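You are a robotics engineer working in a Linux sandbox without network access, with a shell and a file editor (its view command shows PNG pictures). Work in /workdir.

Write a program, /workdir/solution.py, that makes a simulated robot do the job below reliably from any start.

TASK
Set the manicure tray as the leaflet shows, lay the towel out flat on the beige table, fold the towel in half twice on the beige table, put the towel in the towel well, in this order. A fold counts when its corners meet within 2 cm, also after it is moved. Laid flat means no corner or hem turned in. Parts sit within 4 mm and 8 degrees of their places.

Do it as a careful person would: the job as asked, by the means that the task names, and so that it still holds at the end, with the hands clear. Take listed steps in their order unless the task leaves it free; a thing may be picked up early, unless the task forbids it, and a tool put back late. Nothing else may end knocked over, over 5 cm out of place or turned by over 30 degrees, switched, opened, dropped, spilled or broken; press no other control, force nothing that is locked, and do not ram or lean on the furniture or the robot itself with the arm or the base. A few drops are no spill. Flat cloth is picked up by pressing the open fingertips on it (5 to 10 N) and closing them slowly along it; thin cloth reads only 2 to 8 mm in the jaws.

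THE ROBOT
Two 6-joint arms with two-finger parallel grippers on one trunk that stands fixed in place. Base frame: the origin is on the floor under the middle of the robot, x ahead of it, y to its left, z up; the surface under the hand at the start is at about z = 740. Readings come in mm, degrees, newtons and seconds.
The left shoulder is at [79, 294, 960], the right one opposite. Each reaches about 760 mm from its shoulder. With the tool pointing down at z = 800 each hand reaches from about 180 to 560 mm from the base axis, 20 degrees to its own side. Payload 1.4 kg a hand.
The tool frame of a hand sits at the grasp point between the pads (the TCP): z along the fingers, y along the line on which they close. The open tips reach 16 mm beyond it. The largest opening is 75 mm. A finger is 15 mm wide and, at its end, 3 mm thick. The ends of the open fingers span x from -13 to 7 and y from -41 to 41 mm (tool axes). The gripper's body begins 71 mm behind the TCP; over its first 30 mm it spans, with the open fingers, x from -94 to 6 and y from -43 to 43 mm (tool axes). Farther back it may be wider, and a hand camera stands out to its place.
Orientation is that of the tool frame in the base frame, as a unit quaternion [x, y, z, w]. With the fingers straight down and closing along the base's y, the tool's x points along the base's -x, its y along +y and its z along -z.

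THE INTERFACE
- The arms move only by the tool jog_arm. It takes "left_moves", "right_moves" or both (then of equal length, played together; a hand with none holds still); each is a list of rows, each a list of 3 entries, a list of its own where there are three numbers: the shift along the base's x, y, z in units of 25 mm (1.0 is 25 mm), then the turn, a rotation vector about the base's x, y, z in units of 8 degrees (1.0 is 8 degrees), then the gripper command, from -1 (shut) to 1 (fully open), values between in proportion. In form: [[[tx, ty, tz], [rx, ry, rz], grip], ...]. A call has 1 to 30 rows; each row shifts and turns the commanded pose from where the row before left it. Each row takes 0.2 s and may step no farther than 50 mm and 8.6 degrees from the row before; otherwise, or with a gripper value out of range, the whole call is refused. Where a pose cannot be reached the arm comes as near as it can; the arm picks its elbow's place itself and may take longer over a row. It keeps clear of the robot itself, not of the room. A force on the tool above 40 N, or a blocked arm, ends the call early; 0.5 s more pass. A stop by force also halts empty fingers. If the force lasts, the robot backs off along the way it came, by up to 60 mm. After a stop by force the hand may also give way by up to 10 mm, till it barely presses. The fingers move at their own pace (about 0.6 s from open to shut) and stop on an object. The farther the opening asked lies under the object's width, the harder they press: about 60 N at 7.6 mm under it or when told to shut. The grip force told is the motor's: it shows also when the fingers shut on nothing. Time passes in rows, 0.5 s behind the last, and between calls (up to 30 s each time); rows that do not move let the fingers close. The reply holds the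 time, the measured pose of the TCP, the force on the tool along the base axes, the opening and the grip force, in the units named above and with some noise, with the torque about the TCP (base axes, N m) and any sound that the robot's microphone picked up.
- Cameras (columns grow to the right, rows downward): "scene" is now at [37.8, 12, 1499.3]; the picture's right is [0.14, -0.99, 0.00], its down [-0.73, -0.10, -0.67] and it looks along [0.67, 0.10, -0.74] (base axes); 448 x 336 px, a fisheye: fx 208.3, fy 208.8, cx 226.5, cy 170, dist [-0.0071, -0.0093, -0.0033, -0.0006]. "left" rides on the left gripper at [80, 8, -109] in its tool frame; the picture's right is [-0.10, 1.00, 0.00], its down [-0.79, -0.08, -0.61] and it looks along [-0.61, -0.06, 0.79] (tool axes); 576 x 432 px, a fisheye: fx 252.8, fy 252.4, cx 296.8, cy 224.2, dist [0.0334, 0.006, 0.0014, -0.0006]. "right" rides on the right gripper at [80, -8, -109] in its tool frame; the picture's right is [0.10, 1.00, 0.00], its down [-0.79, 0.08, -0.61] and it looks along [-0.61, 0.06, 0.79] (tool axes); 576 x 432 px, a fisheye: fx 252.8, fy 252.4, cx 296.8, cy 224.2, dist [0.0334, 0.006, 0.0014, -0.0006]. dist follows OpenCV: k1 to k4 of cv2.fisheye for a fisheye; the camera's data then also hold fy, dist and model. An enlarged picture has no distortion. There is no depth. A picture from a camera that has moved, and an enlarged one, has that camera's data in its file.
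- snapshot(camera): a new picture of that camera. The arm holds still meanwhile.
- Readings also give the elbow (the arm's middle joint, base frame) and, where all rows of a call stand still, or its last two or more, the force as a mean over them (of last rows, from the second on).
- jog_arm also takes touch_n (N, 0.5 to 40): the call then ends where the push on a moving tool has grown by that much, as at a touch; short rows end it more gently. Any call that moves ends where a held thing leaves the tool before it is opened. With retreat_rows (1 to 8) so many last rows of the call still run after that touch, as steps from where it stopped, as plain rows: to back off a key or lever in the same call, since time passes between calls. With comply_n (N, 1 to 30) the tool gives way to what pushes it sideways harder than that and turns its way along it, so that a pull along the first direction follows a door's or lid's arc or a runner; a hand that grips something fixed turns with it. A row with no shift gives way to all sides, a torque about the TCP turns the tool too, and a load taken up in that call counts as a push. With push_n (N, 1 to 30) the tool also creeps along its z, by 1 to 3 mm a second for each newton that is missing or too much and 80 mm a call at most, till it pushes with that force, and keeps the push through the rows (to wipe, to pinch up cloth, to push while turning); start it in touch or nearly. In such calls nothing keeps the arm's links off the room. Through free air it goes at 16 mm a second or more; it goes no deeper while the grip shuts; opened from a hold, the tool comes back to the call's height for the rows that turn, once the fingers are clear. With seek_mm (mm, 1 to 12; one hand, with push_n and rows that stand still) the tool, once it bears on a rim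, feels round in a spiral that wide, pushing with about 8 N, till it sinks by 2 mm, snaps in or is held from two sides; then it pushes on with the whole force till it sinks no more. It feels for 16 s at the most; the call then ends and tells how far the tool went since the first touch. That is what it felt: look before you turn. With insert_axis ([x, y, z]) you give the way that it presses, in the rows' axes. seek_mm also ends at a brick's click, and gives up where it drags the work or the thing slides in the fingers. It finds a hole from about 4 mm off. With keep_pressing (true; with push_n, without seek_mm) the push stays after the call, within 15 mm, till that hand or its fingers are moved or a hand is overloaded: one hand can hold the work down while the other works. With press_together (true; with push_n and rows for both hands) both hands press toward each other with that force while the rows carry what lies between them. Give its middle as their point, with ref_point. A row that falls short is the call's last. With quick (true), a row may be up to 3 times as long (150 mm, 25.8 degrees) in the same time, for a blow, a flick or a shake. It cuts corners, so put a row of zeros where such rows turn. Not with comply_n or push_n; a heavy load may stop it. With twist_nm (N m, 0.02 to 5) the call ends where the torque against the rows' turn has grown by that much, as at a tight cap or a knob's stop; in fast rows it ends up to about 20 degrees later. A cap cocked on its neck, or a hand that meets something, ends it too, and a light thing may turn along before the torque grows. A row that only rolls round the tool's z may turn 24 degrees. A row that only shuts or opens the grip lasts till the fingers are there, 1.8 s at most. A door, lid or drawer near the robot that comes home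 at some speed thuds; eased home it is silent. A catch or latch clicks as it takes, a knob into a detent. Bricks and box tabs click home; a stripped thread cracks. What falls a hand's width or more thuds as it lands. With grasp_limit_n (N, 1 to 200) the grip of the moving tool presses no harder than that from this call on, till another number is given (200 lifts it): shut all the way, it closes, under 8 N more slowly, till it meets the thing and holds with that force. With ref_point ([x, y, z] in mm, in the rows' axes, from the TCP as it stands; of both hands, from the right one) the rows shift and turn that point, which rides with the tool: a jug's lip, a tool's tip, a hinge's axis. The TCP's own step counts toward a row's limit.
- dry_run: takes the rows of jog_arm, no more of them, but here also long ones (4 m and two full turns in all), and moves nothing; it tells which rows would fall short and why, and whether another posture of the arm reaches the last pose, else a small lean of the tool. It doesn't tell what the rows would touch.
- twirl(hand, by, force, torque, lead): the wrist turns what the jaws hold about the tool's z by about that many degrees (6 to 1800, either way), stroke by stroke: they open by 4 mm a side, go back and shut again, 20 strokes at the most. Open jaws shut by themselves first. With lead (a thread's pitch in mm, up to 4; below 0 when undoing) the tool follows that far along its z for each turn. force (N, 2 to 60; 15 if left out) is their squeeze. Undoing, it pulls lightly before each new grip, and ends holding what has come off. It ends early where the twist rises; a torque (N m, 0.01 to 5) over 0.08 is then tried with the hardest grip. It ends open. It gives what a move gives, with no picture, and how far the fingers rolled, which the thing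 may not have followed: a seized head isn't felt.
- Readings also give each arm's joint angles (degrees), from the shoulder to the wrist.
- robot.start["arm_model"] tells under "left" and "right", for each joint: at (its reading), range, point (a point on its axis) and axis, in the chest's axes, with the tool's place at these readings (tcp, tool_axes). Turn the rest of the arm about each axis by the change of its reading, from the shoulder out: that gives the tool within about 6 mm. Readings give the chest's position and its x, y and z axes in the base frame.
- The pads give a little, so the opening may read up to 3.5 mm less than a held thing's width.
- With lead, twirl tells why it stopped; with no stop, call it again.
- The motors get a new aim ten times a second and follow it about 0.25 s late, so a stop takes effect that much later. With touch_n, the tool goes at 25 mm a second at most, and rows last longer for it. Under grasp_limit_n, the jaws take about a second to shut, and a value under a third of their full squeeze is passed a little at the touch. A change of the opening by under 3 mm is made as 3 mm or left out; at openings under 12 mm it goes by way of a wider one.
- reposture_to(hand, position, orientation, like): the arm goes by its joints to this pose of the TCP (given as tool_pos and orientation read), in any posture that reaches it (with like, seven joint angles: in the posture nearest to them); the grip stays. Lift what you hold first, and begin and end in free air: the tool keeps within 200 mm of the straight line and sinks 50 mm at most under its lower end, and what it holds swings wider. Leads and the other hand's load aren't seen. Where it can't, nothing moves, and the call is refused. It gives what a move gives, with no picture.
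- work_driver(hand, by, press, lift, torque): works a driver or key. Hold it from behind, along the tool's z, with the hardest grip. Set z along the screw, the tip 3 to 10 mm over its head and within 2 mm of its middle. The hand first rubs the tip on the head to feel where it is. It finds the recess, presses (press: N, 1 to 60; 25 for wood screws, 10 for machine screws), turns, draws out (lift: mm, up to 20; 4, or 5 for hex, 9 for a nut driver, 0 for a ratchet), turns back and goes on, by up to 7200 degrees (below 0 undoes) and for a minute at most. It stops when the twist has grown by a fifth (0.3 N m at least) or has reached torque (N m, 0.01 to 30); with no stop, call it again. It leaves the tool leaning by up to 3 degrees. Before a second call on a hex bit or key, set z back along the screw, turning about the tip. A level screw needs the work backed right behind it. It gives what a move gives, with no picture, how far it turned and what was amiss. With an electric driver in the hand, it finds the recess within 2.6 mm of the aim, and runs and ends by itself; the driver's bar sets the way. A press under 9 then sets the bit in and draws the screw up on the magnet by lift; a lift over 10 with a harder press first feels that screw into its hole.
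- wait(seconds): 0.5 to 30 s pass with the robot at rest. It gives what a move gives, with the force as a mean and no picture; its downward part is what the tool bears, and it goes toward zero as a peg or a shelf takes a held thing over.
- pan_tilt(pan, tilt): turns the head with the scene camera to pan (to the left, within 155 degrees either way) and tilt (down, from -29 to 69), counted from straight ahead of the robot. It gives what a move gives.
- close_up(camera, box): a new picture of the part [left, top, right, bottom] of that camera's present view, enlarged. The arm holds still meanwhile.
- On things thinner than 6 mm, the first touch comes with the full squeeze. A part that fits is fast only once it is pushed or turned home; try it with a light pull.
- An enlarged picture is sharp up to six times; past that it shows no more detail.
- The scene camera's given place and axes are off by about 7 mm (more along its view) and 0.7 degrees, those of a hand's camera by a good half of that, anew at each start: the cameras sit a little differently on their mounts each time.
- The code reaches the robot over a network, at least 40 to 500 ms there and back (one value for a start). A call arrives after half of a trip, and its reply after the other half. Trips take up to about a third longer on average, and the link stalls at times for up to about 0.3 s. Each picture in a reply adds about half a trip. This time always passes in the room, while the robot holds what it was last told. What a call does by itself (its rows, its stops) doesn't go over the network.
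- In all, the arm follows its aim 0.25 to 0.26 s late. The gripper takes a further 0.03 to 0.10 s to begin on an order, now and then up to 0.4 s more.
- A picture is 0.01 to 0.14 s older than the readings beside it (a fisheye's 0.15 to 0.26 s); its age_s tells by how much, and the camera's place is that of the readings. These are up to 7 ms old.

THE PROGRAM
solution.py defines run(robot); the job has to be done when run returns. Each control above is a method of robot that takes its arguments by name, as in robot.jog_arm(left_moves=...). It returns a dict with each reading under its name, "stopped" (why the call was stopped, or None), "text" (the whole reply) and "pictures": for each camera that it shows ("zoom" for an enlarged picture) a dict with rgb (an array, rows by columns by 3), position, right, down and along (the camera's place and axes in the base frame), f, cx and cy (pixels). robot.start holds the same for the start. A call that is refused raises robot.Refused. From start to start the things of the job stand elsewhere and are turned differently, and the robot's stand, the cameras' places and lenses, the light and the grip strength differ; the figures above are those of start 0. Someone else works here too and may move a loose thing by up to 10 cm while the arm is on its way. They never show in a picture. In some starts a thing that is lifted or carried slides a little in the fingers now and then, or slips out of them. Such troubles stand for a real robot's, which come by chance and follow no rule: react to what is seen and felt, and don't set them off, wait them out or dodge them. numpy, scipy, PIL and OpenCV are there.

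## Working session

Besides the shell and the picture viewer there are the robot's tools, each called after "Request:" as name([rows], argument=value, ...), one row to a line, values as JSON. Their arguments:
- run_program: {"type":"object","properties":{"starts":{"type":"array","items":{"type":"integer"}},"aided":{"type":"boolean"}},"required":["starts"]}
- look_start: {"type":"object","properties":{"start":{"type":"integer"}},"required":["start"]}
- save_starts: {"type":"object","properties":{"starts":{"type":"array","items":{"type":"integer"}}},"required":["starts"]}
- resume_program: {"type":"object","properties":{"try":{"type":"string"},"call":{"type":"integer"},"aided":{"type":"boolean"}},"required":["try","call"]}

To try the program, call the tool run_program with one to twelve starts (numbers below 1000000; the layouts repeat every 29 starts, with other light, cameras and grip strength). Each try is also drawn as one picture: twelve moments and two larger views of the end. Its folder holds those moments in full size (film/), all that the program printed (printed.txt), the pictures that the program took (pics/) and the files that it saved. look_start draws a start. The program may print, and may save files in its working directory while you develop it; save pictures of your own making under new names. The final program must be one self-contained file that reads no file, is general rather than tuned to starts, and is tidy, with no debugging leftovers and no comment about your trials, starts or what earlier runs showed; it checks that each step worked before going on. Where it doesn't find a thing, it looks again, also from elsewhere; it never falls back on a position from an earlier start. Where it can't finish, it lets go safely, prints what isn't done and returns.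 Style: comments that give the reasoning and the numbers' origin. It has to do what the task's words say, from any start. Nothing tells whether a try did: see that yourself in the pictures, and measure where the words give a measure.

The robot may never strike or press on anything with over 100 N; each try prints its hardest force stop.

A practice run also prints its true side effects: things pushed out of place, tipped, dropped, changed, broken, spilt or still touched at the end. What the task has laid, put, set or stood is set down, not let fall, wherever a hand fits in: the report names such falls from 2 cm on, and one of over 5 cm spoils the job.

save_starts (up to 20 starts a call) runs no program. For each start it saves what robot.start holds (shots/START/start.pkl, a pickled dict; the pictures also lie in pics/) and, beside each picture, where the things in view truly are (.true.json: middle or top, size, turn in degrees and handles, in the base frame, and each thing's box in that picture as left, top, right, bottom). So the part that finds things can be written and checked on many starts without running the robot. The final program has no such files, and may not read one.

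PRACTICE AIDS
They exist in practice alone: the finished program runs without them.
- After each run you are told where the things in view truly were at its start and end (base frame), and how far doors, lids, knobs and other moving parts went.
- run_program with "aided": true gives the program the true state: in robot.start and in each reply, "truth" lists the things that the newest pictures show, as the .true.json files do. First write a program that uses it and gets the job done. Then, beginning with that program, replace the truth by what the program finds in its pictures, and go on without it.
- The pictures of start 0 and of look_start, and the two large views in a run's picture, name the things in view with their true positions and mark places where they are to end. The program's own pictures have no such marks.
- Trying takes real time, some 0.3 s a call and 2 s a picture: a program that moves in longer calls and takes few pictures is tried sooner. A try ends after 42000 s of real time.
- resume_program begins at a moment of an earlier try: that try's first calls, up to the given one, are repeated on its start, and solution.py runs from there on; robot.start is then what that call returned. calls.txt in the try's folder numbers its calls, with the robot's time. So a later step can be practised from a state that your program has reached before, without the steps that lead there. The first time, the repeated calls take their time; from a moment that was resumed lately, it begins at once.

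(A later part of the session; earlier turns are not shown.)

Request:
run_program(starts=[0,2,5,7,11,14,16,19,21,25,26,27], aided=true)

```text
start 0: the program ran to its end; ended at 557 s after 525 calls; force stops 0; side effects: none; picture: runs/046_start0/film.png
truly, at the start (base frame, mm): manicure tray middle [425.0, 16.0, 752.0], turned -89.0 degrees; hand lotion bottle middle [605.0, -326.0, 768.0], turned -117.0 degrees; cleanser bottle middle [430.0, -504.0, 782.0], turned 74.0 degrees; shine block middle [542.0, -382.0, 782.0], turned 152.0 degrees; salon file middle [522.0, -215.0, 805.0], turned -90.0 degrees; soaking cup middle [308.0, -430.0, 761.0], turned -95.0 degrees; cuticle cream jar middle [244.0, -225.0, 766.0], turned -176.0 degrees; dappen pot middle [470.0, -406.0, 758.0], turned 161.0 degrees; cuticle pusher middle [375.0, -295.0, 806.0], turned -90.0 degrees; towel middle [410.0, 228.0, 764.0], its own corners [[500.0, 294.0, 744.0], [417.0, 238.0, 743.0], [254.0, 177.0, 750.0], [454.0, 303.0, 762.0]], 28% lying open; beige table top [627.0, -390.0, 740.0], turned -90.0 degrees; towel well top [363.0, 15.0, 746.0], turned -89.0 degrees; manicure board middle [410.0, -255.0, 754.0], turned -90.0 degrees
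truly, at the end (base frame, mm): manicure tray middle [425.0, 17.0, 752.0], turned -89.0 degrees; hand lotion bottle middle [597.0, -326.0, 758.0], turned -126.0 degrees; cleanser bottle middle [548.0, 37.0, 788.0], turned 164.0 degrees; shine block middle [542.0, -383.0, 782.0], turned 152.0 degrees; salon file middle [497.0, -279.0, 756.0], turned 99.0 degrees; soaking cup middle [295.0, -377.0, 761.0], turned -80.0 degrees; cuticle cream jar middle [239.0, -195.0, 762.0], turned -149.0 degrees; dappen pot middle [470.0, -406.0, 758.0], turned 161.0 degrees; cuticle pusher middle [367.0, -253.0, 806.0], turned -101.0 degrees; towel middle [410.0, 228.0, 764.0], its own corners [[500.0, 294.0, 744.0], [417.0, 238.0, 743.0], [254.0, 177.0, 750.0], [454.0, 303.0, 762.0]], 28% lying open; beige table top [627.0, -390.0, 740.0], turned -90.0 degrees; towel well top [363.0, 16.0, 746.0], turned -89.0 degrees

start 2: the program ran to its end; ended at 639 s after 461 calls; force stops 1, the hardest at 46 N; side effects: none; picture: runs/046_start2/film.png
truly, at the start (base frame, mm): manicure tray middle [395.0, -58.0, 752.0], turned -5.0 degrees; hand lotion bottle middle [490.0, -350.0, 797.0], turned 58.0 degrees; cleanser bottle middle [382.0, -529.0, 782.0], turned 90.0 degrees; shine block middle [285.0, -410.0, 790.0], turned -176.0 degrees; salon file middle [466.0, -303.0, 805.0], turned -89.0 degrees; soaking cup middle [197.0, -516.0, 761.0], turned 81.0 degrees; cuticle cream jar middle [536.0, -460.0, 762.0], turned -140.0 degrees; dappen pot middle [444.0, -489.0, 758.0], turned -60.0 degrees; cuticle pusher middle [319.0, -385.0, 806.0], turned -89.0 degrees; towel middle [360.0, 171.0, 764.0], its own corners [[473.0, 206.0, 745.0], [372.0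, 177.0, 743.0], [197.0, 188.0, 755.0], [425.0, 215.0, 757.0]], 28% lying open; beige table top [577.0, -490.0, 740.0], turned -90.0 degrees; towel well top [390.0, -120.0, 746.0], turned -5.0 degrees; manicure board middle [354.0, -344.0, 754.0], turned -89.0 degrees
truly, at the end (base frame, mm): manicure tray middle [395.0, -58.0, 752.0], turned -5.0 degrees; hand lotion bottle middle [324.0, 71.0, 795.0], turned 72.0 degrees; cleanser bottle middle [387.0, 65.0, 788.0], turned 120.0 degrees; shine block middle [286.0, -410.0, 790.0], turned -176.0 degrees; salon file middle [464.0, 29.0, 766.0], turned -30.0 degrees; soaking cup middle [376.0, -107.0, 767.0], turned 168.0 degrees; cuticle cream jar middle [536.0, -460.0, 762.0], turned -140.0 degrees; dappen pot middle [444.0, -489.0, 758.0], turned -60.0 degrees; cuticle pusher middle [320.0, -385.0, 806.0], turned -89.0 degrees; towel middle [360.0, 171.0, 764.0], its own corners [[473.0, 206.0, 745.0], [372.0, 177.0, 743.0], [197.0, 188.0, 755.0], [425.0, 215.0, 757.0]], 28% lying open; beige table top [577.0, -490.0, 740.0], turned -90.0 degrees; towel well top [390.0, -120.0, 746.0], turned -5.0 degrees

start 5: the program ran to its end; ended at 547 s after 500 calls; force stops 0; side effects: none; picture: runs/046_start5/film.png
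truly, at the start (base frame, mm): manicure tray middle [424.0, -66.0, 752.0], turned 158.0 degrees; hand lotion bottle middle [599.0, -324.0, 789.0], turned -165.0 degrees; cleanser bottle middle [351.0, -320.0, 790.0], turned 54.0 degrees; shine block middle [454.0, -308.0, 790.0], turned 57.0 degrees; salon file middle [505.0, -312.0, 805.0], turned -90.0 degrees; soaking cup middle [295.0, -590.0, 761.0], turned 169.0 degrees; cuticle cream jar middle [403.0, -465.0, 760.0], turned 0.0 degrees; dappen pot middle [583.0, -477.0, 758.0], turned -157.0 degrees; cuticle pusher middle [357.0, -392.0, 806.0], turned -90.0 degrees; towel middle [467.0, 153.0, 764.0], its own corners [[565.0, 207.0, 745.0], [471.0, 163.0, 743.0], [314.0, 137.0, 744.0], [520.0, 223.0, 757.0]], 25% lying open; beige table top [627.0, -490.0, 740.0], turned -90.0 degrees; towel well top [447.0, -9.0, 746.0], turned 158.0 degrees; manicure board middle [392.0, -352.0, 754.0], turned -90.0 degrees
truly, at the end (base frame, mm): manicure tray middle [424.0, -66.0, 752.0], turned 158.0 degrees; hand lotion bottle middle [452.0, -211.0, 795.0], turned -173.0 degrees; cleanser bottle middle [393.0, -185.0, 788.0], turned 100.0 degrees; shine block middle [457.0, -304.0, 790.0], turned 66.0 degrees; salon file middle [332.0, -149.0, 766.0], turned -112.0 degrees; soaking cup middle [334.0, -597.0, 761.0], turned -177.0 degrees; cuticle cream jar middle [409.0, -126.0, 768.0], turned 102.0 degrees; dappen pot middle [430.0, -8.0, 764.0], turned -141.0 degrees; cuticle pusher middle [357.0, -392.0, 806.0], turned -90.0 degrees; towel middle [467.0, 153.0, 764.0], its own corners [[565.0, 207.0, 745.0], [471.0, 163.0, 743.0], [314.0, 137.0, 744.0], [520.0, 223.0, 757.0]], 25% lying open; beige table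 top [627.0, -490.0, 740.0], turned -90.0 degrees; towel well top [447.0, -9.0, 746.0], turned 158.0 degrees

start 7: the program ran to its end; ended at 544 s after 367 calls; force stops 0; side effects: none; picture: runs/046_start7/film.png
truly, at the start (base frame, mm): manicure tray middle [424.0, 35.0, 752.0], turned -157.0 degrees; hand lotion bottle middle [531.0, -418.0, 789.0], turned 126.0 degrees; cleanser bottle middle [388.0, -378.0, 755.0], turned 1.0 degrees; shine block middle [341.0, -256.0, 790.0], turned 56.0 degrees; salon file middle [523.0, -215.0, 805.0], turned -90.0 degrees; soaking cup middle [272.0, -341.0, 766.0], turned -170.0 degrees; cuticle cream jar middle [461.0, -367.0, 762.0], turned -144.0 degrees; dappen pot middle [293.0, -261.0, 766.0], turned -168.0 degrees; cuticle pusher middle [375.0, -295.0, 806.0], turned -90.0 degrees; towel middle [515.0, 238.0, 768.0], its own corners [[599.0, 310.0, 744.0], [519.0, 248.0, 743.0], [372.0, 165.0, 763.0], [547.0, 315.0, 751.0]], 23% lying open; beige table top [627.0, -390.0, 740.0], turned -90.0 degrees; towel well top [400.0, 92.0, 746.0], turned -157.0 degrees; manicure board middle [410.0, -255.0, 754.0], turned -90.0 degrees
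truly, at the end (base frame, mm): manicure tray middle [423.0, 35.0, 752.0], turned -157.0 degrees; hand lotion bottle middle [546.0, -46.0, 795.0], turned 150.0 degrees; cleanser bottle middle [388.0, -377.0, 755.0], turned 2.0 degrees; shine block middle [375.0, -207.0, 760.0], turned 13.0 degrees; salon file middle [387.0, -112.0, 801.0], turned -156.0 degrees; soaking cup middle [515.0, 9.0, 767.0], turned -115.0 degrees; cuticle cream jar middle [455.0, -17.0, 768.0], turned -107.0 degrees; dappen pot middle [291.0, -261.0, 766.0], turned -168.0 degrees; cuticle pusher middle [373.0, -295.0, 806.0], turned -90.0 degrees; towel middle [515.0, 238.0, 768.0], its own corners [[599.0, 310.0, 744.0], [519.0, 248.0, 743.0], [372.0, 165.0, 763.0], [547.0, 315.0, 751.0]], 23% lying open; beige table top [627.0, -390.0, 740.0], turned -90.0 degrees; towel well top [399.0, 92.0, 746.0], turned -157.0 degrees

start 11: the program crashed; ended at 13 s after 10 calls; force stops 0; side effects: none; picture: runs/046_start11/film.png
truly, at the start (base frame, mm): manicure tray middle [427.0, 31.0, 752.0], turned 169.0 degrees; hand lotion bottle middle [463.0, -464.0, 789.0], turned 178.0 degrees; cleanser bottle middle [624.0, -253.0, 782.0], turned -70.0 degrees; shine block middle [366.0, -492.0, 782.0], turned -173.0 degrees; salon file middle [523.0, -215.0, 805.0], turned -90.0 degrees; soaking cup middle [609.0, -359.0, 761.0], turned -146.0 degrees; cuticle cream jar middle [390.0, -396.0, 762.0], turned 166.0 degrees; dappen pot middle [291.0, -265.0, 766.0], turned -54.0 degrees; cuticle pusher middle [375.0, -295.0, 806.0], turned -90.0 degrees; towel middle [410.0, 258.0, 764.0], its own corners [[506.0, 312.0, 744.0], [418.0, 260.0, 743.0], [259.0,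 213.0, 747.0], [461.0, 342.0, 747.0]], 29% lying open; beige table top [627.0, -390.0, 740.0], turned -90.0 degrees; towel well top [439.0, 92.0, 746.0], turned 169.0 degrees; manicure board middle [410.0, -255.0, 754.0], turned -90.0 degrees
truly, at the end (base frame, mm): manicure tray middle [427.0, 31.0, 752.0], turned 169.0 degrees; hand lotion bottle middle [463.0, -464.0, 789.0], turned 178.0 degrees; cleanser bottle middle [624.0, -253.0, 782.0], turned -70.0 degrees; shine block middle [366.0, -492.0, 782.0], turned -173.0 degrees; salon file middle [523.0, -215.0, 805.0], turned -90.0 degrees; soaking cup middle [609.0, -359.0, 761.0], turned -146.0 degrees; cuticle cream jar middle [390.0, -396.0, 762.0], turned 166.0 degrees; dappen pot middle [291.0, -265.0, 766.0], turned -54.0 degrees; cuticle pusher middle [375.0, -295.0, 806.0], turned -90.0 degrees; towel middle [410.0, 258.0, 764.0], its own corners [[506.0, 312.0, 744.0], [418.0, 260.0, 743.0], [259.0, 213.0, 747.0], [461.0, 342.0, 747.0]], 29% lying open; beige table top [627.0, -390.0, 740.0], turned -90.0 degrees; towel well top [439.0, 92.0, 746.0], turned 169.0 degrees
Traceback (most recent call last):
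  File "solution.py", line 2738, in run
    t=time.process_time(); L=F.find_furniture(); print('leaflet',L.p,'q %.2f'%L.quality,'board',F.board.p,'q %.2f'%F.board.quality,'cpu %.1f'%(time.process_time()-t))
                             ~~~~~~~~~~~~~~~~^^
  File "solution.py", line 1380, in find_furniture
    raise Trouble("the leaflet or the board is not in view")
<run_path>.Trouble: the leaflet or the board is not in view

start 14: the program ran to its end; ended at 589 s after 417 calls; force stops 1, the hardest at 40 N; side effects: none; picture: runs/046_start14/film.png
truly, at the start (base frame, mm): manicure tray middle [397.0, 20.0, 752.0], turned -97.0 degrees; hand lotion bottle middle [462.0, -459.0, 789.0], turned -94.0 degrees; cleanser bottle middle [281.0, -412.0, 782.0], turned 128.0 degrees; shine block middle [503.0, -338.0, 790.0], turned -150.0 degrees; salon file middle [479.0, -264.0, 805.0], turned -92.0 degrees; soaking cup middle [283.0, -486.0, 761.0], turned 106.0 degrees; cuticle cream jar middle [368.0, -427.0, 762.0], turned -46.0 degrees; dappen pot middle [430.0, -283.0, 766.0], turned 24.0 degrees; cuticle pusher middle [329.0, -339.0, 806.0], turned -92.0 degrees; towel middle [345.0, 233.0, 763.0], its own corners [[426.0, 312.0, 744.0], [352.0, 245.0, 743.0], [194.0, 164.0, 749.0], [371.0, 313.0, 747.0]], 27% lying open; beige table top [577.0, -440.0, 740.0], turned -90.0 degrees; towel well top [336.0, 28.0, 746.0], turned -97.0 degrees; manicure board middle [365.0, -300.0, 754.0], turned -92.0 degrees
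truly, at the end (base frame, mm): manicure tray middle [396.0, 20.0, 752.0], turned -98.0 degrees; hand lotion bottle middle [527.0, 84.0, 795.0], turned 4.0 degrees; cleanser bottle middle [518.0, 21.0, 788.0], turned -104.0 degrees; shine block middle [502.0, -338.0, 790.0], turned -151.0 degrees; salon file middle [500.0, -86.0, 801.0], turned -98.0 degrees; soaking cup middle [282.0, -491.0, 761.0], turned 107.0 degrees; cuticle cream jar middle [368.0, -427.0, 762.0], turned -46.0 degrees; dappen pot middle [430.0, -283.0, 766.0], turned 24.0 degrees; cuticle pusher middle [329.0, -339.0, 806.0], turned -92.0 degrees; towel middle [345.0, 233.0, 763.0], its own corners [[426.0, 312.0, 744.0], [352.0, 245.0, 743.0], [194.0, 164.0, 749.0], [371.0, 313.0, 747.0]], 27% lying open; beige table top [577.0, -440.0, 740.0], turned -90.0 degrees; towel well top [334.0, 28.0, 746.0], turned -98.0 degrees

start 16: the program ran to its end; ended at 533 s after 430 calls; force stops 1, the hardest at 40 N; side effects: none; picture: runs/046_start16/film.png
truly, at the start (base frame, mm): manicure tray middle [414.0, -6.0, 752.0], turned -79.0 degrees; hand lotion bottle middle [270.0, -291.0, 797.0], turned 104.0 degrees; cleanser bottle middle [592.0, -247.0, 755.0], turned -90.0 degrees; shine block middle [439.0, -470.0, 782.0], turned 2.0 degrees; salon file middle [512.0, -210.0, 805.0], turned -90.0 degrees; soaking cup middle [504.0, -409.0, 761.0], turned 66.0 degrees; cuticle cream jar middle [289.0, -209.0, 770.0], turned -90.0 degrees; dappen pot middle [585.0, -328.0, 758.0], turned -136.0 degrees; cuticle pusher middle [365.0, -291.0, 806.0], turned -90.0 degrees; towel middle [384.0, 307.0, 763.0], its own corners [[495.0, 340.0, 745.0], [401.0, 313.0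, 743.0], [221.0, 313.0, 751.0], [448.0, 366.0, 752.0]], 28% lying open; beige table top [627.0, -390.0, 740.0], turned -90.0 degrees; towel well top [353.0, -18.0, 746.0], turned -79.0 degrees; manicure board middle [400.0, -251.0, 754.0], turned -90.0 degrees
truly, at the end (base frame, mm): manicure tray middle [413.0, -7.0, 752.0], turned -78.0 degrees; hand lotion bottle middle [515.0, 98.0, 795.0], turned 86.0 degrees; cleanser bottle middle [592.0, -223.0, 755.0], turned -89.0 degrees; shine block middle [438.0, -471.0, 782.0], turned 3.0 degrees; salon file middle [523.0, -207.0, 770.0], turned -78.0 degrees; soaking cup middle [457.0, 79.0, 767.0], turned 71.0 degrees; cuticle cream jar middle [289.0, -209.0, 770.0], turned -90.0 degrees; dappen pot middle [599.0, -305.0, 754.0], turned -14.0 degrees; cuticle pusher middle [365.0, -291.0, 806.0], turned -90.0 degrees; towel middle [384.0, 307.0, 763.0], its own corners [[495.0, 340.0, 745.0], [401.0, 313.0, 743.0], [221.0, 313.0, 751.0], [448.0, 366.0, 752.0]], 28% lying open; beige table top [627.0, -390.0, 740.0], turned -90.0 degrees; towel well top [352.0, -19.0, 746.0], turned -78.0 degrees

start 19: the program ran to its end; ended at 574 s after 360 calls; force stops 1, the hardest at 46 N; side effects: none; picture: runs/046_start19/film.png
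truly, at the start (base frame, mm): manicure tray middle [430.0, -27.0, 752.0], turned -97.0 degrees; hand lotion bottle middle [353.0, -473.0, 789.0], turned -71.0 degrees; cleanser bottle middle [503.0, -442.0, 782.0], turned 173.0 degrees; shine block middle [339.0, -259.0, 790.0], turned 156.0 degrees; salon file middle [523.0, -215.0, 805.0], turned -90.0 degrees; soaking cup middle [265.0, -266.0, 769.0], turned -77.0 degrees; cuticle cream jar middle [468.0, -218.0, 770.0], turned -88.0 degrees; dappen pot middle [557.0, -302.0, 766.0], turned -144.0 degrees; cuticle pusher middle [375.0, -295.0, 806.0], turned -90.0 degrees; towel middle [460.0, 303.0, 762.0], its own corners [[560.0, 357.0, 744.0], [469.0, 311.0, 743.0], [300.0, 265.0, 758.0], [513.0, 375.0, 754.0]], 29% lying open; beige table top [627.0, -390.0, 740.0], turned -90.0 degrees; towel well top [368.0, -19.0, 746.0], turned -97.0 degrees; manicure board middle [410.0, -255.0, 754.0], turned -90.0 degrees
truly, at the end (base frame, mm): manicure tray middle [430.0, -27.0, 752.0], turned -97.0 degrees; hand lotion bottle middle [561.0, 38.0, 795.0], turned -106.0 degrees; cleanser bottle middle [553.0, -25.0, 788.0], turned -116.0 degrees; shine block middle [341.0, -253.0, 790.0], turned 149.0 degrees; salon file middle [539.0, -132.0, 801.0], turned -97.0 degrees; soaking cup middle [372.0, -25.0, 769.0], turned -92.0 degrees; cuticle cream jar middle [468.0, -218.0, 770.0], turned -88.0 degrees; dappen pot middle [557.0, -302.0, 766.0], turned -144.0 degrees; cuticle pusher middle [375.0, -295.0, 806.0], turned -90.0 degrees; towel middle [460.0, 303.0, 762.0], its own corners [[560.0, 357.0, 744.0], [469.0, 311.0, 743.0], [300.0, 265.0, 758.0], [513.0, 375.0, 754.0]], 29% lying open; beige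 table top [627.0, -390.0, 740.0], turned -90.0 degrees; towel well top [368.0, -19.0, 746.0], turned -97.0 degrees

start 21: the program ran to its end; ended at 580 s after 485 calls; force stops 0; side effects: none; picture: runs/046_start21/film.png
truly, at the start (base frame, mm): manicure tray middle [425.0, 67.0, 752.0], turned 172.0 degrees; hand lotion bottle middle [600.0, -325.0, 789.0], turned 86.0 degrees; cleanser bottle middle [436.0, -225.0, 790.0], turned 47.0 degrees; shine block middle [486.0, -198.0, 790.0], turned 84.0 degrees; salon file middle [518.0, -210.0, 805.0], turned -90.0 degrees; soaking cup middle [272.0, -392.0, 761.0], turned 17.0 degrees; cuticle cream jar middle [524.0, -438.0, 762.0], turned 9.0 degrees; dappen pot middle [311.0, -295.0, 766.0], turned -130.0 degrees; cuticle pusher middle [370.0, -289.0, 806.0], turned -90.0 degrees; towel middle [467.0, 304.0, 763.0], its own corners [[572.0, 350.0, 745.0], [476.0, 313.0, 743.0], [305.0, 295.0, 750.0], [524.0, 372.0, 749.0]], 28% lying open; beige table top [628.0, -390.0, 740.0], turned -90.0 degrees; towel well top [434.0, 128.0, 746.0], turned 172.0 degrees; manicure board middle [405.0, -250.0, 754.0], turned -90.0 degrees
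truly, at the end (base frame, mm): manicure tray middle [425.0, 67.0, 752.0], turned 172.0 degrees; hand lotion bottle middle [389.0, 135.0, 795.0], turned 147.0 degrees; cleanser bottle middle [426.0, -56.0, 788.0], turned 85.0 degrees; shine block middle [430.0, -189.0, 760.0], turned 81.0 degrees; salon file middle [318.0, -42.0, 801.0], turned 172.0 degrees; soaking cup middle [272.0, -392.0, 761.0], turned 17.0 degrees; cuticle cream jar middle [426.0, 6.0, 768.0], turned 121.0 degrees; dappen pot middle [310.0, -295.0, 766.0], turned -130.0 degrees; cuticle pusher middle [369.0, -290.0, 806.0], turned -90.0 degrees; towel middle [467.0, 304.0, 763.0], its own corners [[572.0, 350.0, 745.0], [476.0, 313.0, 743.0], [305.0, 295.0, 750.0], [524.0, 372.0, 749.0]], 28% lying open; beige table top [628.0, -390.0, 740.0], turned -90.0 degrees; towel well top [434.0, 128.0, 746.0], turned 172.0 degrees

start 25: the program ran to its end; ended at 556 s after 411 calls; force stops 0; side effects: none; picture: runs/046_start25/film.png
truly, at the start (base frame, mm): manicure tray middle [508.0, -10.0, 752.0], turned -1.0 degrees; hand lotion bottle middle [351.0, -535.0, 789.0], turned 96.0 degrees; cleanser bottle middle [530.0, -276.0, 790.0], turned 29.0 degrees; shine block middle [528.0, -445.0, 752.0], turned 0.0 degrees; salon file middle [573.0, -265.0, 805.0], turned -90.0 degrees; soaking cup middle [312.0, -436.0, 761.0], turned -35.0 degrees; cuticle cream jar middle [379.0, -240.0, 770.0], turned 88.0 degrees; dappen pot middle [612.0, -430.0, 758.0], turned -22.0 degrees; cuticle pusher middle [425.0, -345.0, 806.0], turned -90.0 degrees; towel middle [517.0, 248.0, 763.0], its own corners [[613.0, 309.0, 744.0], [527.0, 258.0, 743.0], [357.0, 207.0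, 747.0], [568.0, 321.0, 763.0]], 29% lying open; beige table top [678.0, -440.0, 740.0], turned -90.0 degrees; towel well top [507.0, -72.0, 746.0], turned -1.0 degrees; manicure board middle [460.0, -305.0, 754.0], turned -90.0 degrees
truly, at the end (base frame, mm): manicure tray middle [508.0, -10.0, 752.0], turned -1.0 degrees; hand lotion bottle middle [428.0, 113.0, 795.0], turned 128.0 degrees; cleanser bottle middle [493.0, 112.0, 788.0], turned 97.0 degrees; shine block middle [528.0, -445.0, 752.0], turned 0.0 degrees; salon file middle [502.0, -73.0, 748.0], turned -180.0 degrees; soaking cup middle [433.0, 50.0, 767.0], turned 126.0 degrees; cuticle cream jar middle [499.0, 49.0, 768.0], turned 131.0 degrees; dappen pot middle [611.0, -431.0, 758.0], turned -21.0 degrees; cuticle pusher middle [425.0, -345.0, 806.0], turned -90.0 degrees; towel middle [517.0, 248.0, 763.0], its own corners [[613.0, 309.0, 744.0], [527.0, 258.0, 743.0], [357.0, 207.0, 747.0], [568.0, 321.0, 763.0]], 29% lying open; beige table top [678.0, -440.0, 740.0], turned -90.0 degrees; towel well top [506.0, -72.0, 746.0], turned -1.0 degrees

start 26: the program ran to its end; ended at 563 s after 384 calls; force stops 0; side effects: none; picture: runs/046_start26/film.png
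truly, at the start (base frame, mm): manicure tray middle [434.0, -7.0, 752.0], turned -80.0 degrees; hand lotion bottle middle [588.0, -310.0, 789.0], turned -178.0 degrees; cleanser bottle middle [239.0, -229.0, 782.0], turned -165.0 degrees; shine block middle [476.0, -379.0, 782.0], turned 127.0 degrees; salon file middle [523.0, -215.0, 805.0], turned -90.0 degrees; soaking cup middle [357.0, -506.0, 761.0], turned 7.0 degrees; cuticle cream jar middle [609.0, -484.0, 762.0], turned -92.0 degrees; dappen pot middle [365.0, -249.0, 766.0], turned 33.0 degrees; cuticle pusher middle [375.0, -295.0, 806.0], turned -90.0 degrees; towel middle [428.0, 185.0, 763.0], its own corners [[524.0, 246.0, 744.0], [437.0, 194.0, 743.0], [268.0, 146.0, 753.0], [479.0, 257.0, 765.0]], 28% lying open; beige table top [627.0, -390.0, 740.0], turned -90.0 degrees; towel well top [373.0, -17.0, 746.0], turned -80.0 degrees; manicure board middle [410.0, -255.0, 754.0], turned -90.0 degrees
truly, at the end (base frame, mm): manicure tray middle [434.0, -7.0, 752.0], turned -80.0 degrees; hand lotion bottle middle [541.0, 94.0, 795.0], turned 177.0 degrees; cleanser bottle middle [552.0, 30.0, 788.0], turned 162.0 degrees; shine block middle [476.0, -375.0, 782.0], turned 128.0 degrees; salon file middle [574.0, -211.0, 757.0], turned -87.0 degrees; soaking cup middle [357.0, -506.0, 761.0], turned 7.0 degrees; cuticle cream jar middle [609.0, -484.0, 762.0], turned -92.0 degrees; dappen pot middle [354.0, -252.0, 766.0], turned 34.0 degrees; cuticle pusher middle [365.0, -298.0, 806.0], turned -89.0 degrees; towel middle [428.0, 185.0, 763.0], its own corners [[524.0, 246.0, 744.0], [437.0, 194.0, 743.0], [268.0, 146.0, 753.0], [479.0, 257.0, 765.0]], 28% lying open; beige table top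 [627.0, -390.0, 740.0], turned -90.0 degrees; towel well top [373.0, -17.0, 746.0], turned -80.0 degrees

start 27: the program ran to its end; ended at 541 s after 479 calls; force stops 0; side effects: none; picture: runs/046_start27/film.png
truly, at the start (base frame, mm): manicure tray middle [474.0, 87.0, 752.0], turned 167.0 degrees; hand lotion bottle middle [510.0, -317.0, 789.0], turned -122.0 degrees; cleanser bottle middle [662.0, -239.0, 773.0], turned 134.0 degrees; shine block middle [542.0, -227.0, 790.0], turned -79.0 degrees; salon file middle [573.0, -165.0, 805.0], turned -90.0 degrees; soaking cup middle [495.0, -163.0, 769.0], turned 79.0 degrees; cuticle cream jar middle [469.0, -470.0, 762.0], turned -138.0 degrees; dappen pot middle [322.0, -364.0, 758.0], turned -81.0 degrees; cuticle pusher middle [425.0, -245.0, 806.0], turned -90.0 degrees; towel middle [535.0, 285.0, 766.0], its own corners [[618.0, 357.0, 744.0], [541.0, 293.0, 743.0], [395.0, 209.0, 754.0], [563.0, 351.0, 743.0]], 26% lying open; beige table top [677.0, -340.0, 740.0], turned -90.0 degrees; towel well top [488.0, 148.0, 746.0], turned 167.0 degrees; manicure board middle [460.0, -205.0, 754.0], turned -90.0 degrees
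truly, at the end (base frame, mm): manicure tray middle [474.0, 87.0, 752.0], turned 167.0 degrees; hand lotion bottle middle [527.0, -50.0, 795.0], turned -89.0 degrees; cleanser bottle middle [662.0, -239.0, 773.0], turned 134.0 degrees; shine block middle [528.0, -172.0, 760.0], turned -158.0 degrees; salon file middle [360.0, -10.0, 801.0], turned -13.0 degrees; soaking cup middle [535.0, 13.0, 767.0], turned 34.0 degrees; cuticle cream jar middle [470.0, 27.0, 768.0], turned 151.0 degrees; dappen pot middle [416.0, 40.0, 764.0], turned 138.0 degrees; cuticle pusher middle [425.0, -245.0, 806.0], turned -90.0 degrees; towel middle [535.0, 285.0, 766.0], its own corners [[618.0, 357.0, 744.0], [541.0, 293.0, 743.0], [395.0, 209.0, 754.0], [563.0, 351.0, 743.0]], 26% lying open; beige table top [677.0, -340.0, 740.0], turned -90.0 degrees; towel well top [488.0, 148.0, 746.0], turned 167.0 degrees
```

```bash
cd /workdir && cut -c1-170 runs/046_start0/log.txt; cut -c1-170 runs/046_start27/log.txt
```

```text
leaflet [ 634.9 -150.6  742.3] q 0.35 board [ 407.2 -264.7  740. ] q 0.38 cpu 0.5
 found lotion [3, 2, -1] tilt 76/76 q 0.57
 found cleanser [3, 0, 0] tilt 1/0 q 0.63
 found block [2, 0, 0] tilt 1/0 q 0.89
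 found file [0, 0, 0] tilt 2/3 q 0.60
 found cup [-1, 1, -1] tilt 14/0 q 0.58
  USING TRUTH
 found jar [1, 0, -4] tilt 17/17 q 0.56
 found pot [5, -2, -3] tilt 9/0 q 0.73
 found pusher [1, -1, 0] tilt 0/0 q 0.61
survey t 22 cpu 3.3
lotion t 22 call 28 right cost 57 lean 90 width 36 room 9 STOP cpu 2.7
  pick look [-0.9  0.1  1.6] tilt 76 q 0.46
  pick look [-0.   0.6  1. ] tilt 75 q 0.53
  pick look [-1.   0.4 -0.1] tilt 76 q 0.49
Tray: the lotion looks different from each side
lotion t 43 call 47 right cost 72 lean 90 width 36 room 9 STOP cpu 2.5
  pick look [ 0.1 -0.8 -0.2] tilt 76 q 0.56
  pick look [ 0.   0.5 -0.1] tilt 76 q 0.48
  pick look [0.8 0.6 0.5] tilt 75 q 0.52
Tray: the lotion looks different from each side
SKIPPED lotion
cleanser t 63 call 68 right cost 10 lean 30 width 30 room 9  cpu 0.3
  pick look [-1.3  0.7  0.4] tilt 1 q 0.46
  held op 29.1 foot [ 2.7  0.5 -3.6] turn [-0.1  6.1  0.1] y 0.5 
  held op 29.1 foot [0. 0. 0.] turn [0. 0. 0.] y 0.5 SAME
  tray n 231 share 0.88 [-1.4  0.2 -1.1] [0.1 0.1 0.1]
  held op 29.1 foot [0. 0. 0.] turn [0. 0. 0.] y 0.5 SAME
  tray n 231 share 0.89 [-1.4  0.5 -1.1] [0.2 0.1 0.2]
  lower False [ 0.5  0.2 18.6] [ 0.5 -0.5 15.2]
  held op 29.0 foot [0. 0. 0.] turn [0. 0. 0.] y 0.5 SAME
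  tray n 221 share 0.85 [-2.4 -0.3 -1.5] [0.1 0.2 0.2]
  held op 29.0 foot [0. 0. 0.] turn [0. 0. 0.] y 0.5 SAME
  tray n 229 share 0.88 [-1.4 -0.1 -0.9] [0.2 0.1 0.1]
  lower True [-1.6 -2.2  2.7] [-0.7 -0.5  8.8]
  set look [2.6 5.3 0.5] tilt 0 q 0.31
block t 132 call 122 right cost 14 lean 30 width 25 room 9  cpu 0.1
  pick look [-1.8 -0.1  1.1] tilt 0 q 0.90
Tray: the jaws did not close on the block
 found block [2, 1, 0] tilt 1/0 q 0.88
block t 174 call 160 right cost 11 lean 30 width 25 room 9  cpu 0.1
  pick look [-0.4  0.3  0.1] tilt 1 q 0.87
Tray: the jaws did not close on the block
SKIPPED block
file t 200 call 182 right cost 11 lean 30 width 4 room 9  cpu 0.1
  pick look [0.7 1.2 0.1] tilt 2 q 0.58
  held op 3.1 foot [0. 0. 0.] turn [0. 0. 0.] y 0.0 SAME
  held op 3.1 foot [0. 0. 0.] turn [0. 0. 0.] y 0.0 SAME
  tray n 217 share 0.80 [ 0.3 -0.3  0.7] [-0.2 -0.1  0.1]
  held op 3.1 foot [0. 0. 0.] turn [0. 0. 0.] y 0.0 SAME
  tray n 214 share 0.76 [ 0.2 -0.1  0.7] [-0.2 -0.1 -0. ]
  lower False [ 3.2  0.4 25.3] [ 3.2 -1.5 15.6]
  held op 3.1 foot [0. 0. 0.] turn [0. 0. 0.] y 0.0 SAME
  tray n 213 share 0.78 [-0.4  0.1  0.7] [-0.1 -0.1  0. ]
  held op 3.1 foot [0. 0. 0.] turn [0. 0. 0.] y 0.0 SAME
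  tray n 212 share 0.77 [ 0.4 -0.3  0.4] [-0.1 -0.1  0. ]
  lower False [ 2.6  0.4 25.4] [-1.2 -2.9 14.6]
  held op 3.1 foot [0. 0. 0.] turn [0. 0. 0.] y 0.0 SAME
  tray n 215 share 0.79 [-0.2 -0.4  0.9] [-0.2 -0.1  0.1]
  held op 3.1 foot [0. 0. 0.] turn [0. 0. 0.] y 0.0 SAME
  tray n 216 share 0.80 [-0.1 -0.3  0.7] [-0.2 -0.1  0. ]
  lower False [ 3.2  1.  25.2] [-0.9 -1.8 15.1]
  held op 3.1 foot [0. 0. 0.] turn [0. 0. 0.] y 0.0 SAME
  tray n 214 share 0.78 [-0.3  0.6  1. ] [-0.  -0.   0.1]
  held op 3.1 foot [0. 0. 0.] turn [0. 0. 0.] y 0.0 SAME
  tray n 216 share 0.80 [ 0.7 -0.3  0.2] [-0.2 -0.2 -0. ]
  lower False [ 2.9  0.6 25.6] [ 3.4 -0.2 16.3]
Tray: the file does not go down into its place
  held op 3.1 foot [0. 0. 0.] turn [0. 0. 0.] y 0.0 SAME
  held op 3.0 foot [-2.1  0.2  0.8] turn [-0.3 -1.4 -0.2] y 0.1 
  lower False [ 0.2  0.8 17. ] [ 0.8 -0.8 14.8]
  held op 3.0 foot [-0.3  0.3  0.5] turn [-0.4 -0.2 -0.1] y 0.2 
  lower False [ 1.2  1.8 16.8] [ 2.2 -1.4 16.1]
  held op 3.0 foot [ 0.  -0.   0.3] turn [-0.  -0.  -0.1] y 0.2 
  lower False [-0.3 -0.6 16.3] [ 1.  -2.4 17.1]
  held op 3.0 foot [-0.2  0.2  0.4] turn [-0.3 -0.2 -0.1] y 0.2 
  lower False [-0.3 -1.2 16.2] [ 2.2 -1.6 15.6]
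  held op 3.0 foot [ 0.1 -0.1  0.1] turn [ 0.   0.  -0.1] y 0.2 
  held op 3.0 foot [-0.1  0.   0.2] turn [-0.1 -0.1 -0.1] y 0.2 
  held op 3.0 foot [-0.1 -0.   0.2] turn [-0.  -0.1 -0.2] y 0.2 
  held op 3.0 foot [-0.  -0.1  0.1] turn [ 0.  -0.1 -0.2] y 0.3 
  held op 3.0 foot [-0.1  0.1  0.1] turn [-0.  -0.1 -0.1] y 0.3 
  held op 3.0 foot [-0.  -0.1  0. ] turn [ 0.  -0.  -0.1] y 0.3 
  held op 3.0 foot [ 0. -0.  0.] turn [-0.   0.  -0.1] y 0.4 
  held op 3.0 foot [-0. -0. -0.] turn [ 0.  -0.  -0.1] y 0.4 
 found file [5, 1, -5] tilt 90/90 q 0.64
Tray: no hand can get at the file
SKIPPED file
cup t 354 call 346 right cost 9 lean 30 width 49 room 9  cpu 0.2
  pick look [ 2.9 -0.7  0.7] tilt 0 q 0.52
  pick look [ 0.4  0.5 -0.1] tilt 0 q 0.50
  held op 47.0 foot [0. 0. 0.] turn [ 0. -0. -0.] y 0.0 SAME
  held op 47.0 foot [-1.1 -0.  18.9] turn [ 0.  23.7 -0. ] y 0.0 
  tray n 206 share 0.94 [-0.9  1.  -0.8] [-0.1  0.1 -0.2]
  held op 46.8 foot [0. 0. 0.] turn [ 0. -0.  0.] y 0.0 SAME
  tray n 69 share 0.48 [-2.6  1.6 -1.6] [0.  0.4 0.1]
  lower False [ 3.2  1.  12.5] [-0.5 -0.2  8.6]
  held op 46.2 foot [0. 0. 0.] turn [ 0. -0.  0.] y 0.0 SAME
  tray n 68 share 0.45 [-2.5  0.4 -0.1] [ 0.2  0.2 -0. ]
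  held op 46.2 foot [0. 0. 0.] turn [ 0. -0.  0.] y 0.0 SAME
  tray n 72 share 0.48 [-2.7  0.8 -0.4] [ 0.1  0.2 -0. ]
  lower False [0.1 1.9 9.6] [-2.1 -3.2  9.3]
  held op 46.1 foot [0. 0. 0.] turn [ 0. -0.  0.] y 0.0 SAME
  tray n 75 share 0.42 [-1.5 -0.4  0.6] [ 0.2 -0.1  0. ]
Tray: the tray is not where it was
  held op 46.1 foot [0. 0. 0.] turn [ 0. -0.  0.] y 0.0 SAME
  held op 46.1 foot [-6.5 -0.3 -5.5] turn [  0.1 -21.3  -0.1] y -0.3 
  lower True [-2.9  0.3 -0.1] [ 0.1 -0.5  2.5]
  pick look None
 found cup [-1, 1, 0] tilt 13/0 q 0.63
  USING TRUTH
cup t 459 call 440 right cost 13 lean 30 width 49 room 9  cpu 0.2
  pick look [ 3.8 -0.3  0.3] tilt 0 q 0.54
  held op 48.0 foot [-0.3  0.2 -0.1] turn [-0.1 -0.6  0. ] y 0.2 
  held op 48.0 foot [-1.7 -0.1 19.8] turn [ 0.1 22.8 -0. ] y 0.1 
  tray n 207 share 0.94 [-0.9  1.6 -0.3] [-0.1  0.1 -0.1]
  held op 47.9 foot [0. 0. 0.] turn [-0. -0.  0.] y 0.1 SAME
  tray n 69 share 0.46 [-3.4  2.3 -0.7] [0.1 0.3 0.1]
  lower False [ 1.  -1.1  9.6] [-2.6 -1.3  9. ]
  held op 47.8 foot [0. 0. 0.] turn [-0. -0.  0.] y 0.1 SAME
  tray n 80 share 0.50 [-2.7  0.6  0.2] [ 0.2  0.  -0. ]
  held op 47.8 foot [0. 0. 0.] turn [-0. -0.  0.] y 0.1 SAME
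  tray n 77 share 0.48 [-2.5  0.2 -0.2] [ 0.3  0.2 -0. ]
  lower False [ 0.  -0.9  7.7] [-1.4 -0.8  8.9]
  held op 47.8 foot [0. 0. 0.] turn [-0. -0.  0.] y 0.1 SAME
  tray n 78 share 0.49 [-1.8  0.2  0.6] [0.3 0.  0. ]
  held op 47.8 foot [0. 0. 0.] turn [-0. -0.  0.] y 0.1 SAME
  tray n 70 share 0.43 [-2.3  0.8 -0.4] [0.2 0.2 0.1]
Tray: the tray is not where it was
  held op 47.8 foot [0. 0. 0.] turn [-0. -0.  0.] y 0.1 SAME
  held op 47.8 foot [-9.2 -0.3 -6.7] turn [ 0.1  1.9 -0.1] y -0.1 
  lower True [-2.3 -1.8  4.6] [-2.7 -1.3 10.2]
  pick look [-3.  -0.8 -0.9] tilt 0 q 0.33
DBG resync right (np.float64(10.451929157104699), 2.5705835995170223)
SKIPPED cup
SKIPPED jar
SKIPPED pot
SKIPPED pusher
PARTS t 553 [('lotion', [41.0, -428.0, -38.0], 90), ('block', [-14.0, -364.0, -6.0], 0), ('file', [-57.0, -207.0, -45.0], 90), ('cup', [-200.0, -466.0, -6.0], 0), ('jar',
DBG resync right (np.float64(9.985643810651824), 2.6400240350609616)
DBG resync left (np.float64(9.703681262479709), 2.600629583385413)
leaflet [698.1 -63.8 742. ] q 0.39 board [ 470.  -199.1  740. ] q 0.62 cpu 0.5
 found lotion [-1, -1, 1] tilt 0/0 q 0.65
 found cleanser [6, -1, -4] tilt 62/60 q 0.71
 found block [-1, -1, 0] tilt 1/0 q 0.80
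 found file [-2, -1, 0] tilt 1/2 q 0.67
 found cup [-1, -2, 0] tilt 0/0 q 0.58
 found jar [-1, -3, -1] tilt 0/0 q 0.66
 found pot [-1, -2, 1] tilt 10/0 q 0.70
 found pusher [-1, -1, 0] tilt 0/0 q 0.63
survey t 24 cpu 3.6
lotion t 24 call 30 right cost 6 lean 30 width 36 room 9  cpu 0.4
  pick look [-2.9  0.4  1.1] tilt 0 q 0.48
  held op 34.2 foot [0.1 0.  0.5] turn [-0.2  0.4  0.1] y -0.1 
  held op 34.2 foot [-0.2  0.4 -0.2] turn [-0.  0. -0.] y 0.2 
  tray n 224 share 0.58 [-2.2 -1.6 -1. ] [-0.1  0.4  0.1]
  held op 34.2 foot [ 0.2 -0.3 -0.1] turn [ 0.1 -0.2 -0.1] y 0.0 
  tray n 217 share 0.56 [-2.1 -1.4 -0.9] [-0.1  0.4  0. ]
  lower True [-0.6 -0.6  2.5] [ 0.2 -1.5  2.4]
  set look [-1.3 -1.1  0.7] tilt 1 q 0.54
Tray: no hand can get at the cleanser
Tray: no hand can get at the cleanser
SKIPPED cleanser
block t 76 call 76 right cost 12 lean 15 width 25 room 9  cpu 0.1
  pick look [ 1.9 -1.9 -0.6] tilt 1 q 0.91
Tray: the jaws did not close on the block
 found block [0, 0, 0] tilt 0/0 q 0.79
block t 120 call 112 right cost 9 lean 15 width 25 room 9  cpu 0.1
  pick look [ 0.7 -0.8 -0.7] tilt 1 q 0.90
Tray: the jaws did not close on the block
SKIPPED block
file t 148 call 133 right cost 34 lean 30 width 16 room 9  cpu 0.1
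  pick look [1.4 1.6 1. ] tilt 3 q 0.89
  held op 15.2 foot [ 3.9 -0.1 -2.3] turn [ 0.2  2.4 -0.1] y 0.1 
  held op 15.2 foot [0. 0. 0.] turn [0. 0. 0.] y 0.1 SAME
  tray n 261 share 0.80 [-1.6 -0.5 -0.5] [-0.2  0.  -0.1]
  held op 15.2 foot [0. 0. 0.] turn [0. 0. 0.] y 0.1 SAME
  tray n 254 share 0.78 [-1.4 -0.4 -1. ] [-0.1 -0.  -0.1]
  lower True [0.7 1.9 2.9] [-0.5 -0.5  7.1]
  set look [-0.5 -2.2 -0.6] tilt 1 q 0.47
cup t 196 call 174 left cost 38 lean 42 width 49 room 9  cpu 0.1
  pick look [-1.5  2.8 -0.7] tilt 0 q 0.58
  held op 46.4 foot [-1.1  0.1  0.5] turn [-0.1 -1.1  0. ] y 0.0 
  held op 46.4 foot [-3.4  0.1  7.2] turn [-0.  -2.6  0. ] y 0.1 
  tray n 189 share 0.94 [-1.5  2.3 -1.8] [-0.1  0.2 -0.2]
  held op 46.4 foot [-0.1 -0.9 -0.7] turn [ 0.3 -2.  -0.2] y -0.6 
  tray n 204 share 0.97 [-1.4  2.3 -1.2] [-0.2  0.3 -0.2]
  lower False [ 0.2 -7.5  6.2] [-0.5 -0.5  6.5]
  held op 46.0 foot [-1.9  0.6 -0.9] turn [-0.  -0.9  0. ] y -0.0 
  tray n 197 share 0.94 [-0.8  1.8  0.5] [-0.3  0.2 -0.1]
  held op 46.0 foot [-0.3  0.2  0.5] turn [ 0.1 -0.3 -0.1] y 0.2 
  tray n 201 share 0.95 [-1.1  1.6  0.1] [-0.3  0.2 -0.1]
  lower False [ 1.  -3.3  7.6] [ 0.5 -0.7  8.4]
  held op 46.0 foot [ 10.7   0.  -18.3] turn [-0.  21.4  0. ] y 0.3 
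  tray n 198 share 0.93 [-0.8  1.7  0.7] [-0.3  0.1 -0.1]
  held op 46.0 foot [-1.1 -0.  -0.5] turn [-0.   1.5  0. ] y 0.2 
  tray n 106 share 0.60 [-2.5  1.6 -1.6] [ 0.   0.2 -0.4]
  lower True [-0.8 -0.6  2.8] [ 0.2 -0.7  7.7]
  set look None
Tray: the cup is no longer there
 found cup [163, -263, 0] tilt 90/0 q 0.22
  USING TRUTH
jar t 291 call 262 right cost 12 lean 30 width 42 room 9  cpu 0.2
  pick look [-1.5  2.4  0.5] tilt 0 q 0.56
  held op 40.7 foot [ 0.5 -0.  -0.5] turn [-0.   0.3  0. ] y -0.0 
  held op 40.7 foot [-1.3  1.5 12.9] turn [-0.   9.3  0.1] y 1.4 
  tray n 166 share 0.78 [-2.4  0.2 -1.2] [0.  0.1 0.1]
  held op 40.7 foot [0. 0. 0.] turn [ 0. -0. -0.] y 1.4 SAME
  tray n 191 share 0.82 [-3.  -0.3 -1.3] [-0.1  0.2 -0. ]
  lower False [ 3.4  3.  10.7] [-2.7 -1.   9.1]
  held op 40.7 foot [0. 0. 0.] turn [ 0. -0. -0.] y 1.4 SAME
  tray n 186 share 0.79 [-3.2  0.  -1. ] [ 0.1  0.4 -0.1]
  held op 40.7 foot [0. 0. 0.] turn [ 0. -0. -0.] y 1.4 SAME
  tray n 190 share 0.81 [-3.  -0.3 -1.8] [-0.1  0.4 -0. ]
  lower False [3.  2.2 9.9] [-1.6 -2.6  9.6]
  held op 40.7 foot [ 3.5  0.3 -2.7] turn [ 0.  11.4 -0. ] y 1.8 
  tray n 187 share 0.80 [-2.6  0.3 -1. ] [-0.   0.2 -0. ]
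  held op 40.7 foot [0. 0. 0.] turn [ 0. -0.  0.] y 1.8 SAME
  tray n 178 share 0.80 [-3.5 -0.5 -1.4] [-0.1  0.3 -0.1]
  lower False [ 5.1  0.9 13. ] [-1.1 -0.4 11.5]
  held op 40.7 foot [0. 0. 0.] turn [ 0. -0.  0.] y 1.8 SAME
  tray n 181 share 0.80 [-3.4 -0.  -1.2] [-0.1  0.4  0. ]
  held op 40.7 foot [0. 0. 0.] turn [ 0. -0.  0.] y 1.8 SAME
  tray n 179 share 0.79 [-3.2  0.1 -1. ] [-0.1  0.4 -0. ]
  lower False [ 4.4  0.7 11.8] [-1.7 -2.1 10.2]
Tray: the jar does not go down into its place
  held op 40.7 foot [0. 0. 0.] turn [ 0. -0.  0.] y 1.8 SAME
  held op 40.7 foot [  3.3  -2.5 -14.7] turn [ 0.4 -1.8 -0.4] y -0.5 
  lower True [0.1 0.8 0.8] [0.7 0.1 2.1]
  pick look [ 1.2  1.2 -0.8] tilt 1 q 0.44
jar t 401 call 357 right cost 12 lean 30 width 42 room 9  cpu 0.2
  pick look [-0.8  2.9  1.1] tilt 0 q 0.55
  held op 40.7 foot [ 1.2  0.5 -0.1] turn [-0.1 -0.2  0.1] y 0.4 
  held op 40.7 foot [-0.3 -0.1  1.4] turn [-0.1  0.9  0.1] y 0.3 
  tray n 165 share 0.78 [-2.3  0.2 -1.3] [ 0.  -0.   0.2]
  held op 40.7 foot [ 0.5 -0.2 -1.7] turn [-0.2 -0.8  0.1] y -0.0 
  tray n 153 share 0.73 [-2.7 -0.1 -1.9] [ 0.   0.1 -0. ]
  lower True [0.8 0.  2.4] [ 0.5 -0.5  2.5]
  set look [0.3 0.  1.3] tilt 0 q 0.45
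pot t 452 call 398 right cost 12 lean 0 width 30 room 9  cpu 0.2
  pick look [-0.6 -0.6  0.6] tilt 9 q 0.60
  pick look [-0.3  0.7  0.4] tilt 8 q 0.62
  held op 28.9 foot [ 0.1 -0.2  0.4] turn [-0.1  0.1 -0. ] y -0.2 
  held op 28.9 foot [0.5 0.2 0.1] turn [ 0.  1. -0.] y -0.0 
  tray n 166 share 0.76 [-0.1 -0.8 -1. ] [-0.2 -0.   0.3]
  held op 28.9 foot [ 5.8 -0.2 -2.5] turn [0.  9.4 0. ] y -0.2 
  tray n 150 share 0.73 [-0.5 -0.4 -0.9] [-0.3  0.1  0.3]
  lower False [ 1.4  0.1 13.7] [ 0.6 -0.2 11.4]
  held op 28.9 foot [-1.1 -0.9 -1.9] turn [ 0.  -1.8  0. ] y -1.1 
  tray n 109 share 0.63 [-0.3 -1.  -0.9] [-0.4  0.   0. ]
  held op 28.9 foot [-1.3  0.3  1.2] turn [-0.1 -1.8  0. ] y -0.8 
  tray n 111 share 0.65 [ 0.6 -1.3 -1. ] [-0.4 -0.1  0. ]
  lower True [0.2 0.1 1.6] [-1.  -1.1  1.7]
  set look [-1.5  0.5  0.9] tilt 0 q 0.75
pusher t 523 call 458 right cost 8 lean 15 width 12 room 9  cpu 0.6
  pick look [1.2 1.3 0.6] tilt 0 q 0.57
  pick look [ 0.5 -0.9  0.2] tilt 0 q 0.59
  pick look [-0.1 -0.5  0. ] tilt 0 q 0.59
Tray: the pusher looks different from each side
SKIPPED pusher
PARTS t 540 [('cleanser', [203.0, -198.0, -15.0], 60), ('block', [122.0, -146.0, -28.0], 90), ('pusher', [63.0, -293.0, 4.0], 0)]
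```

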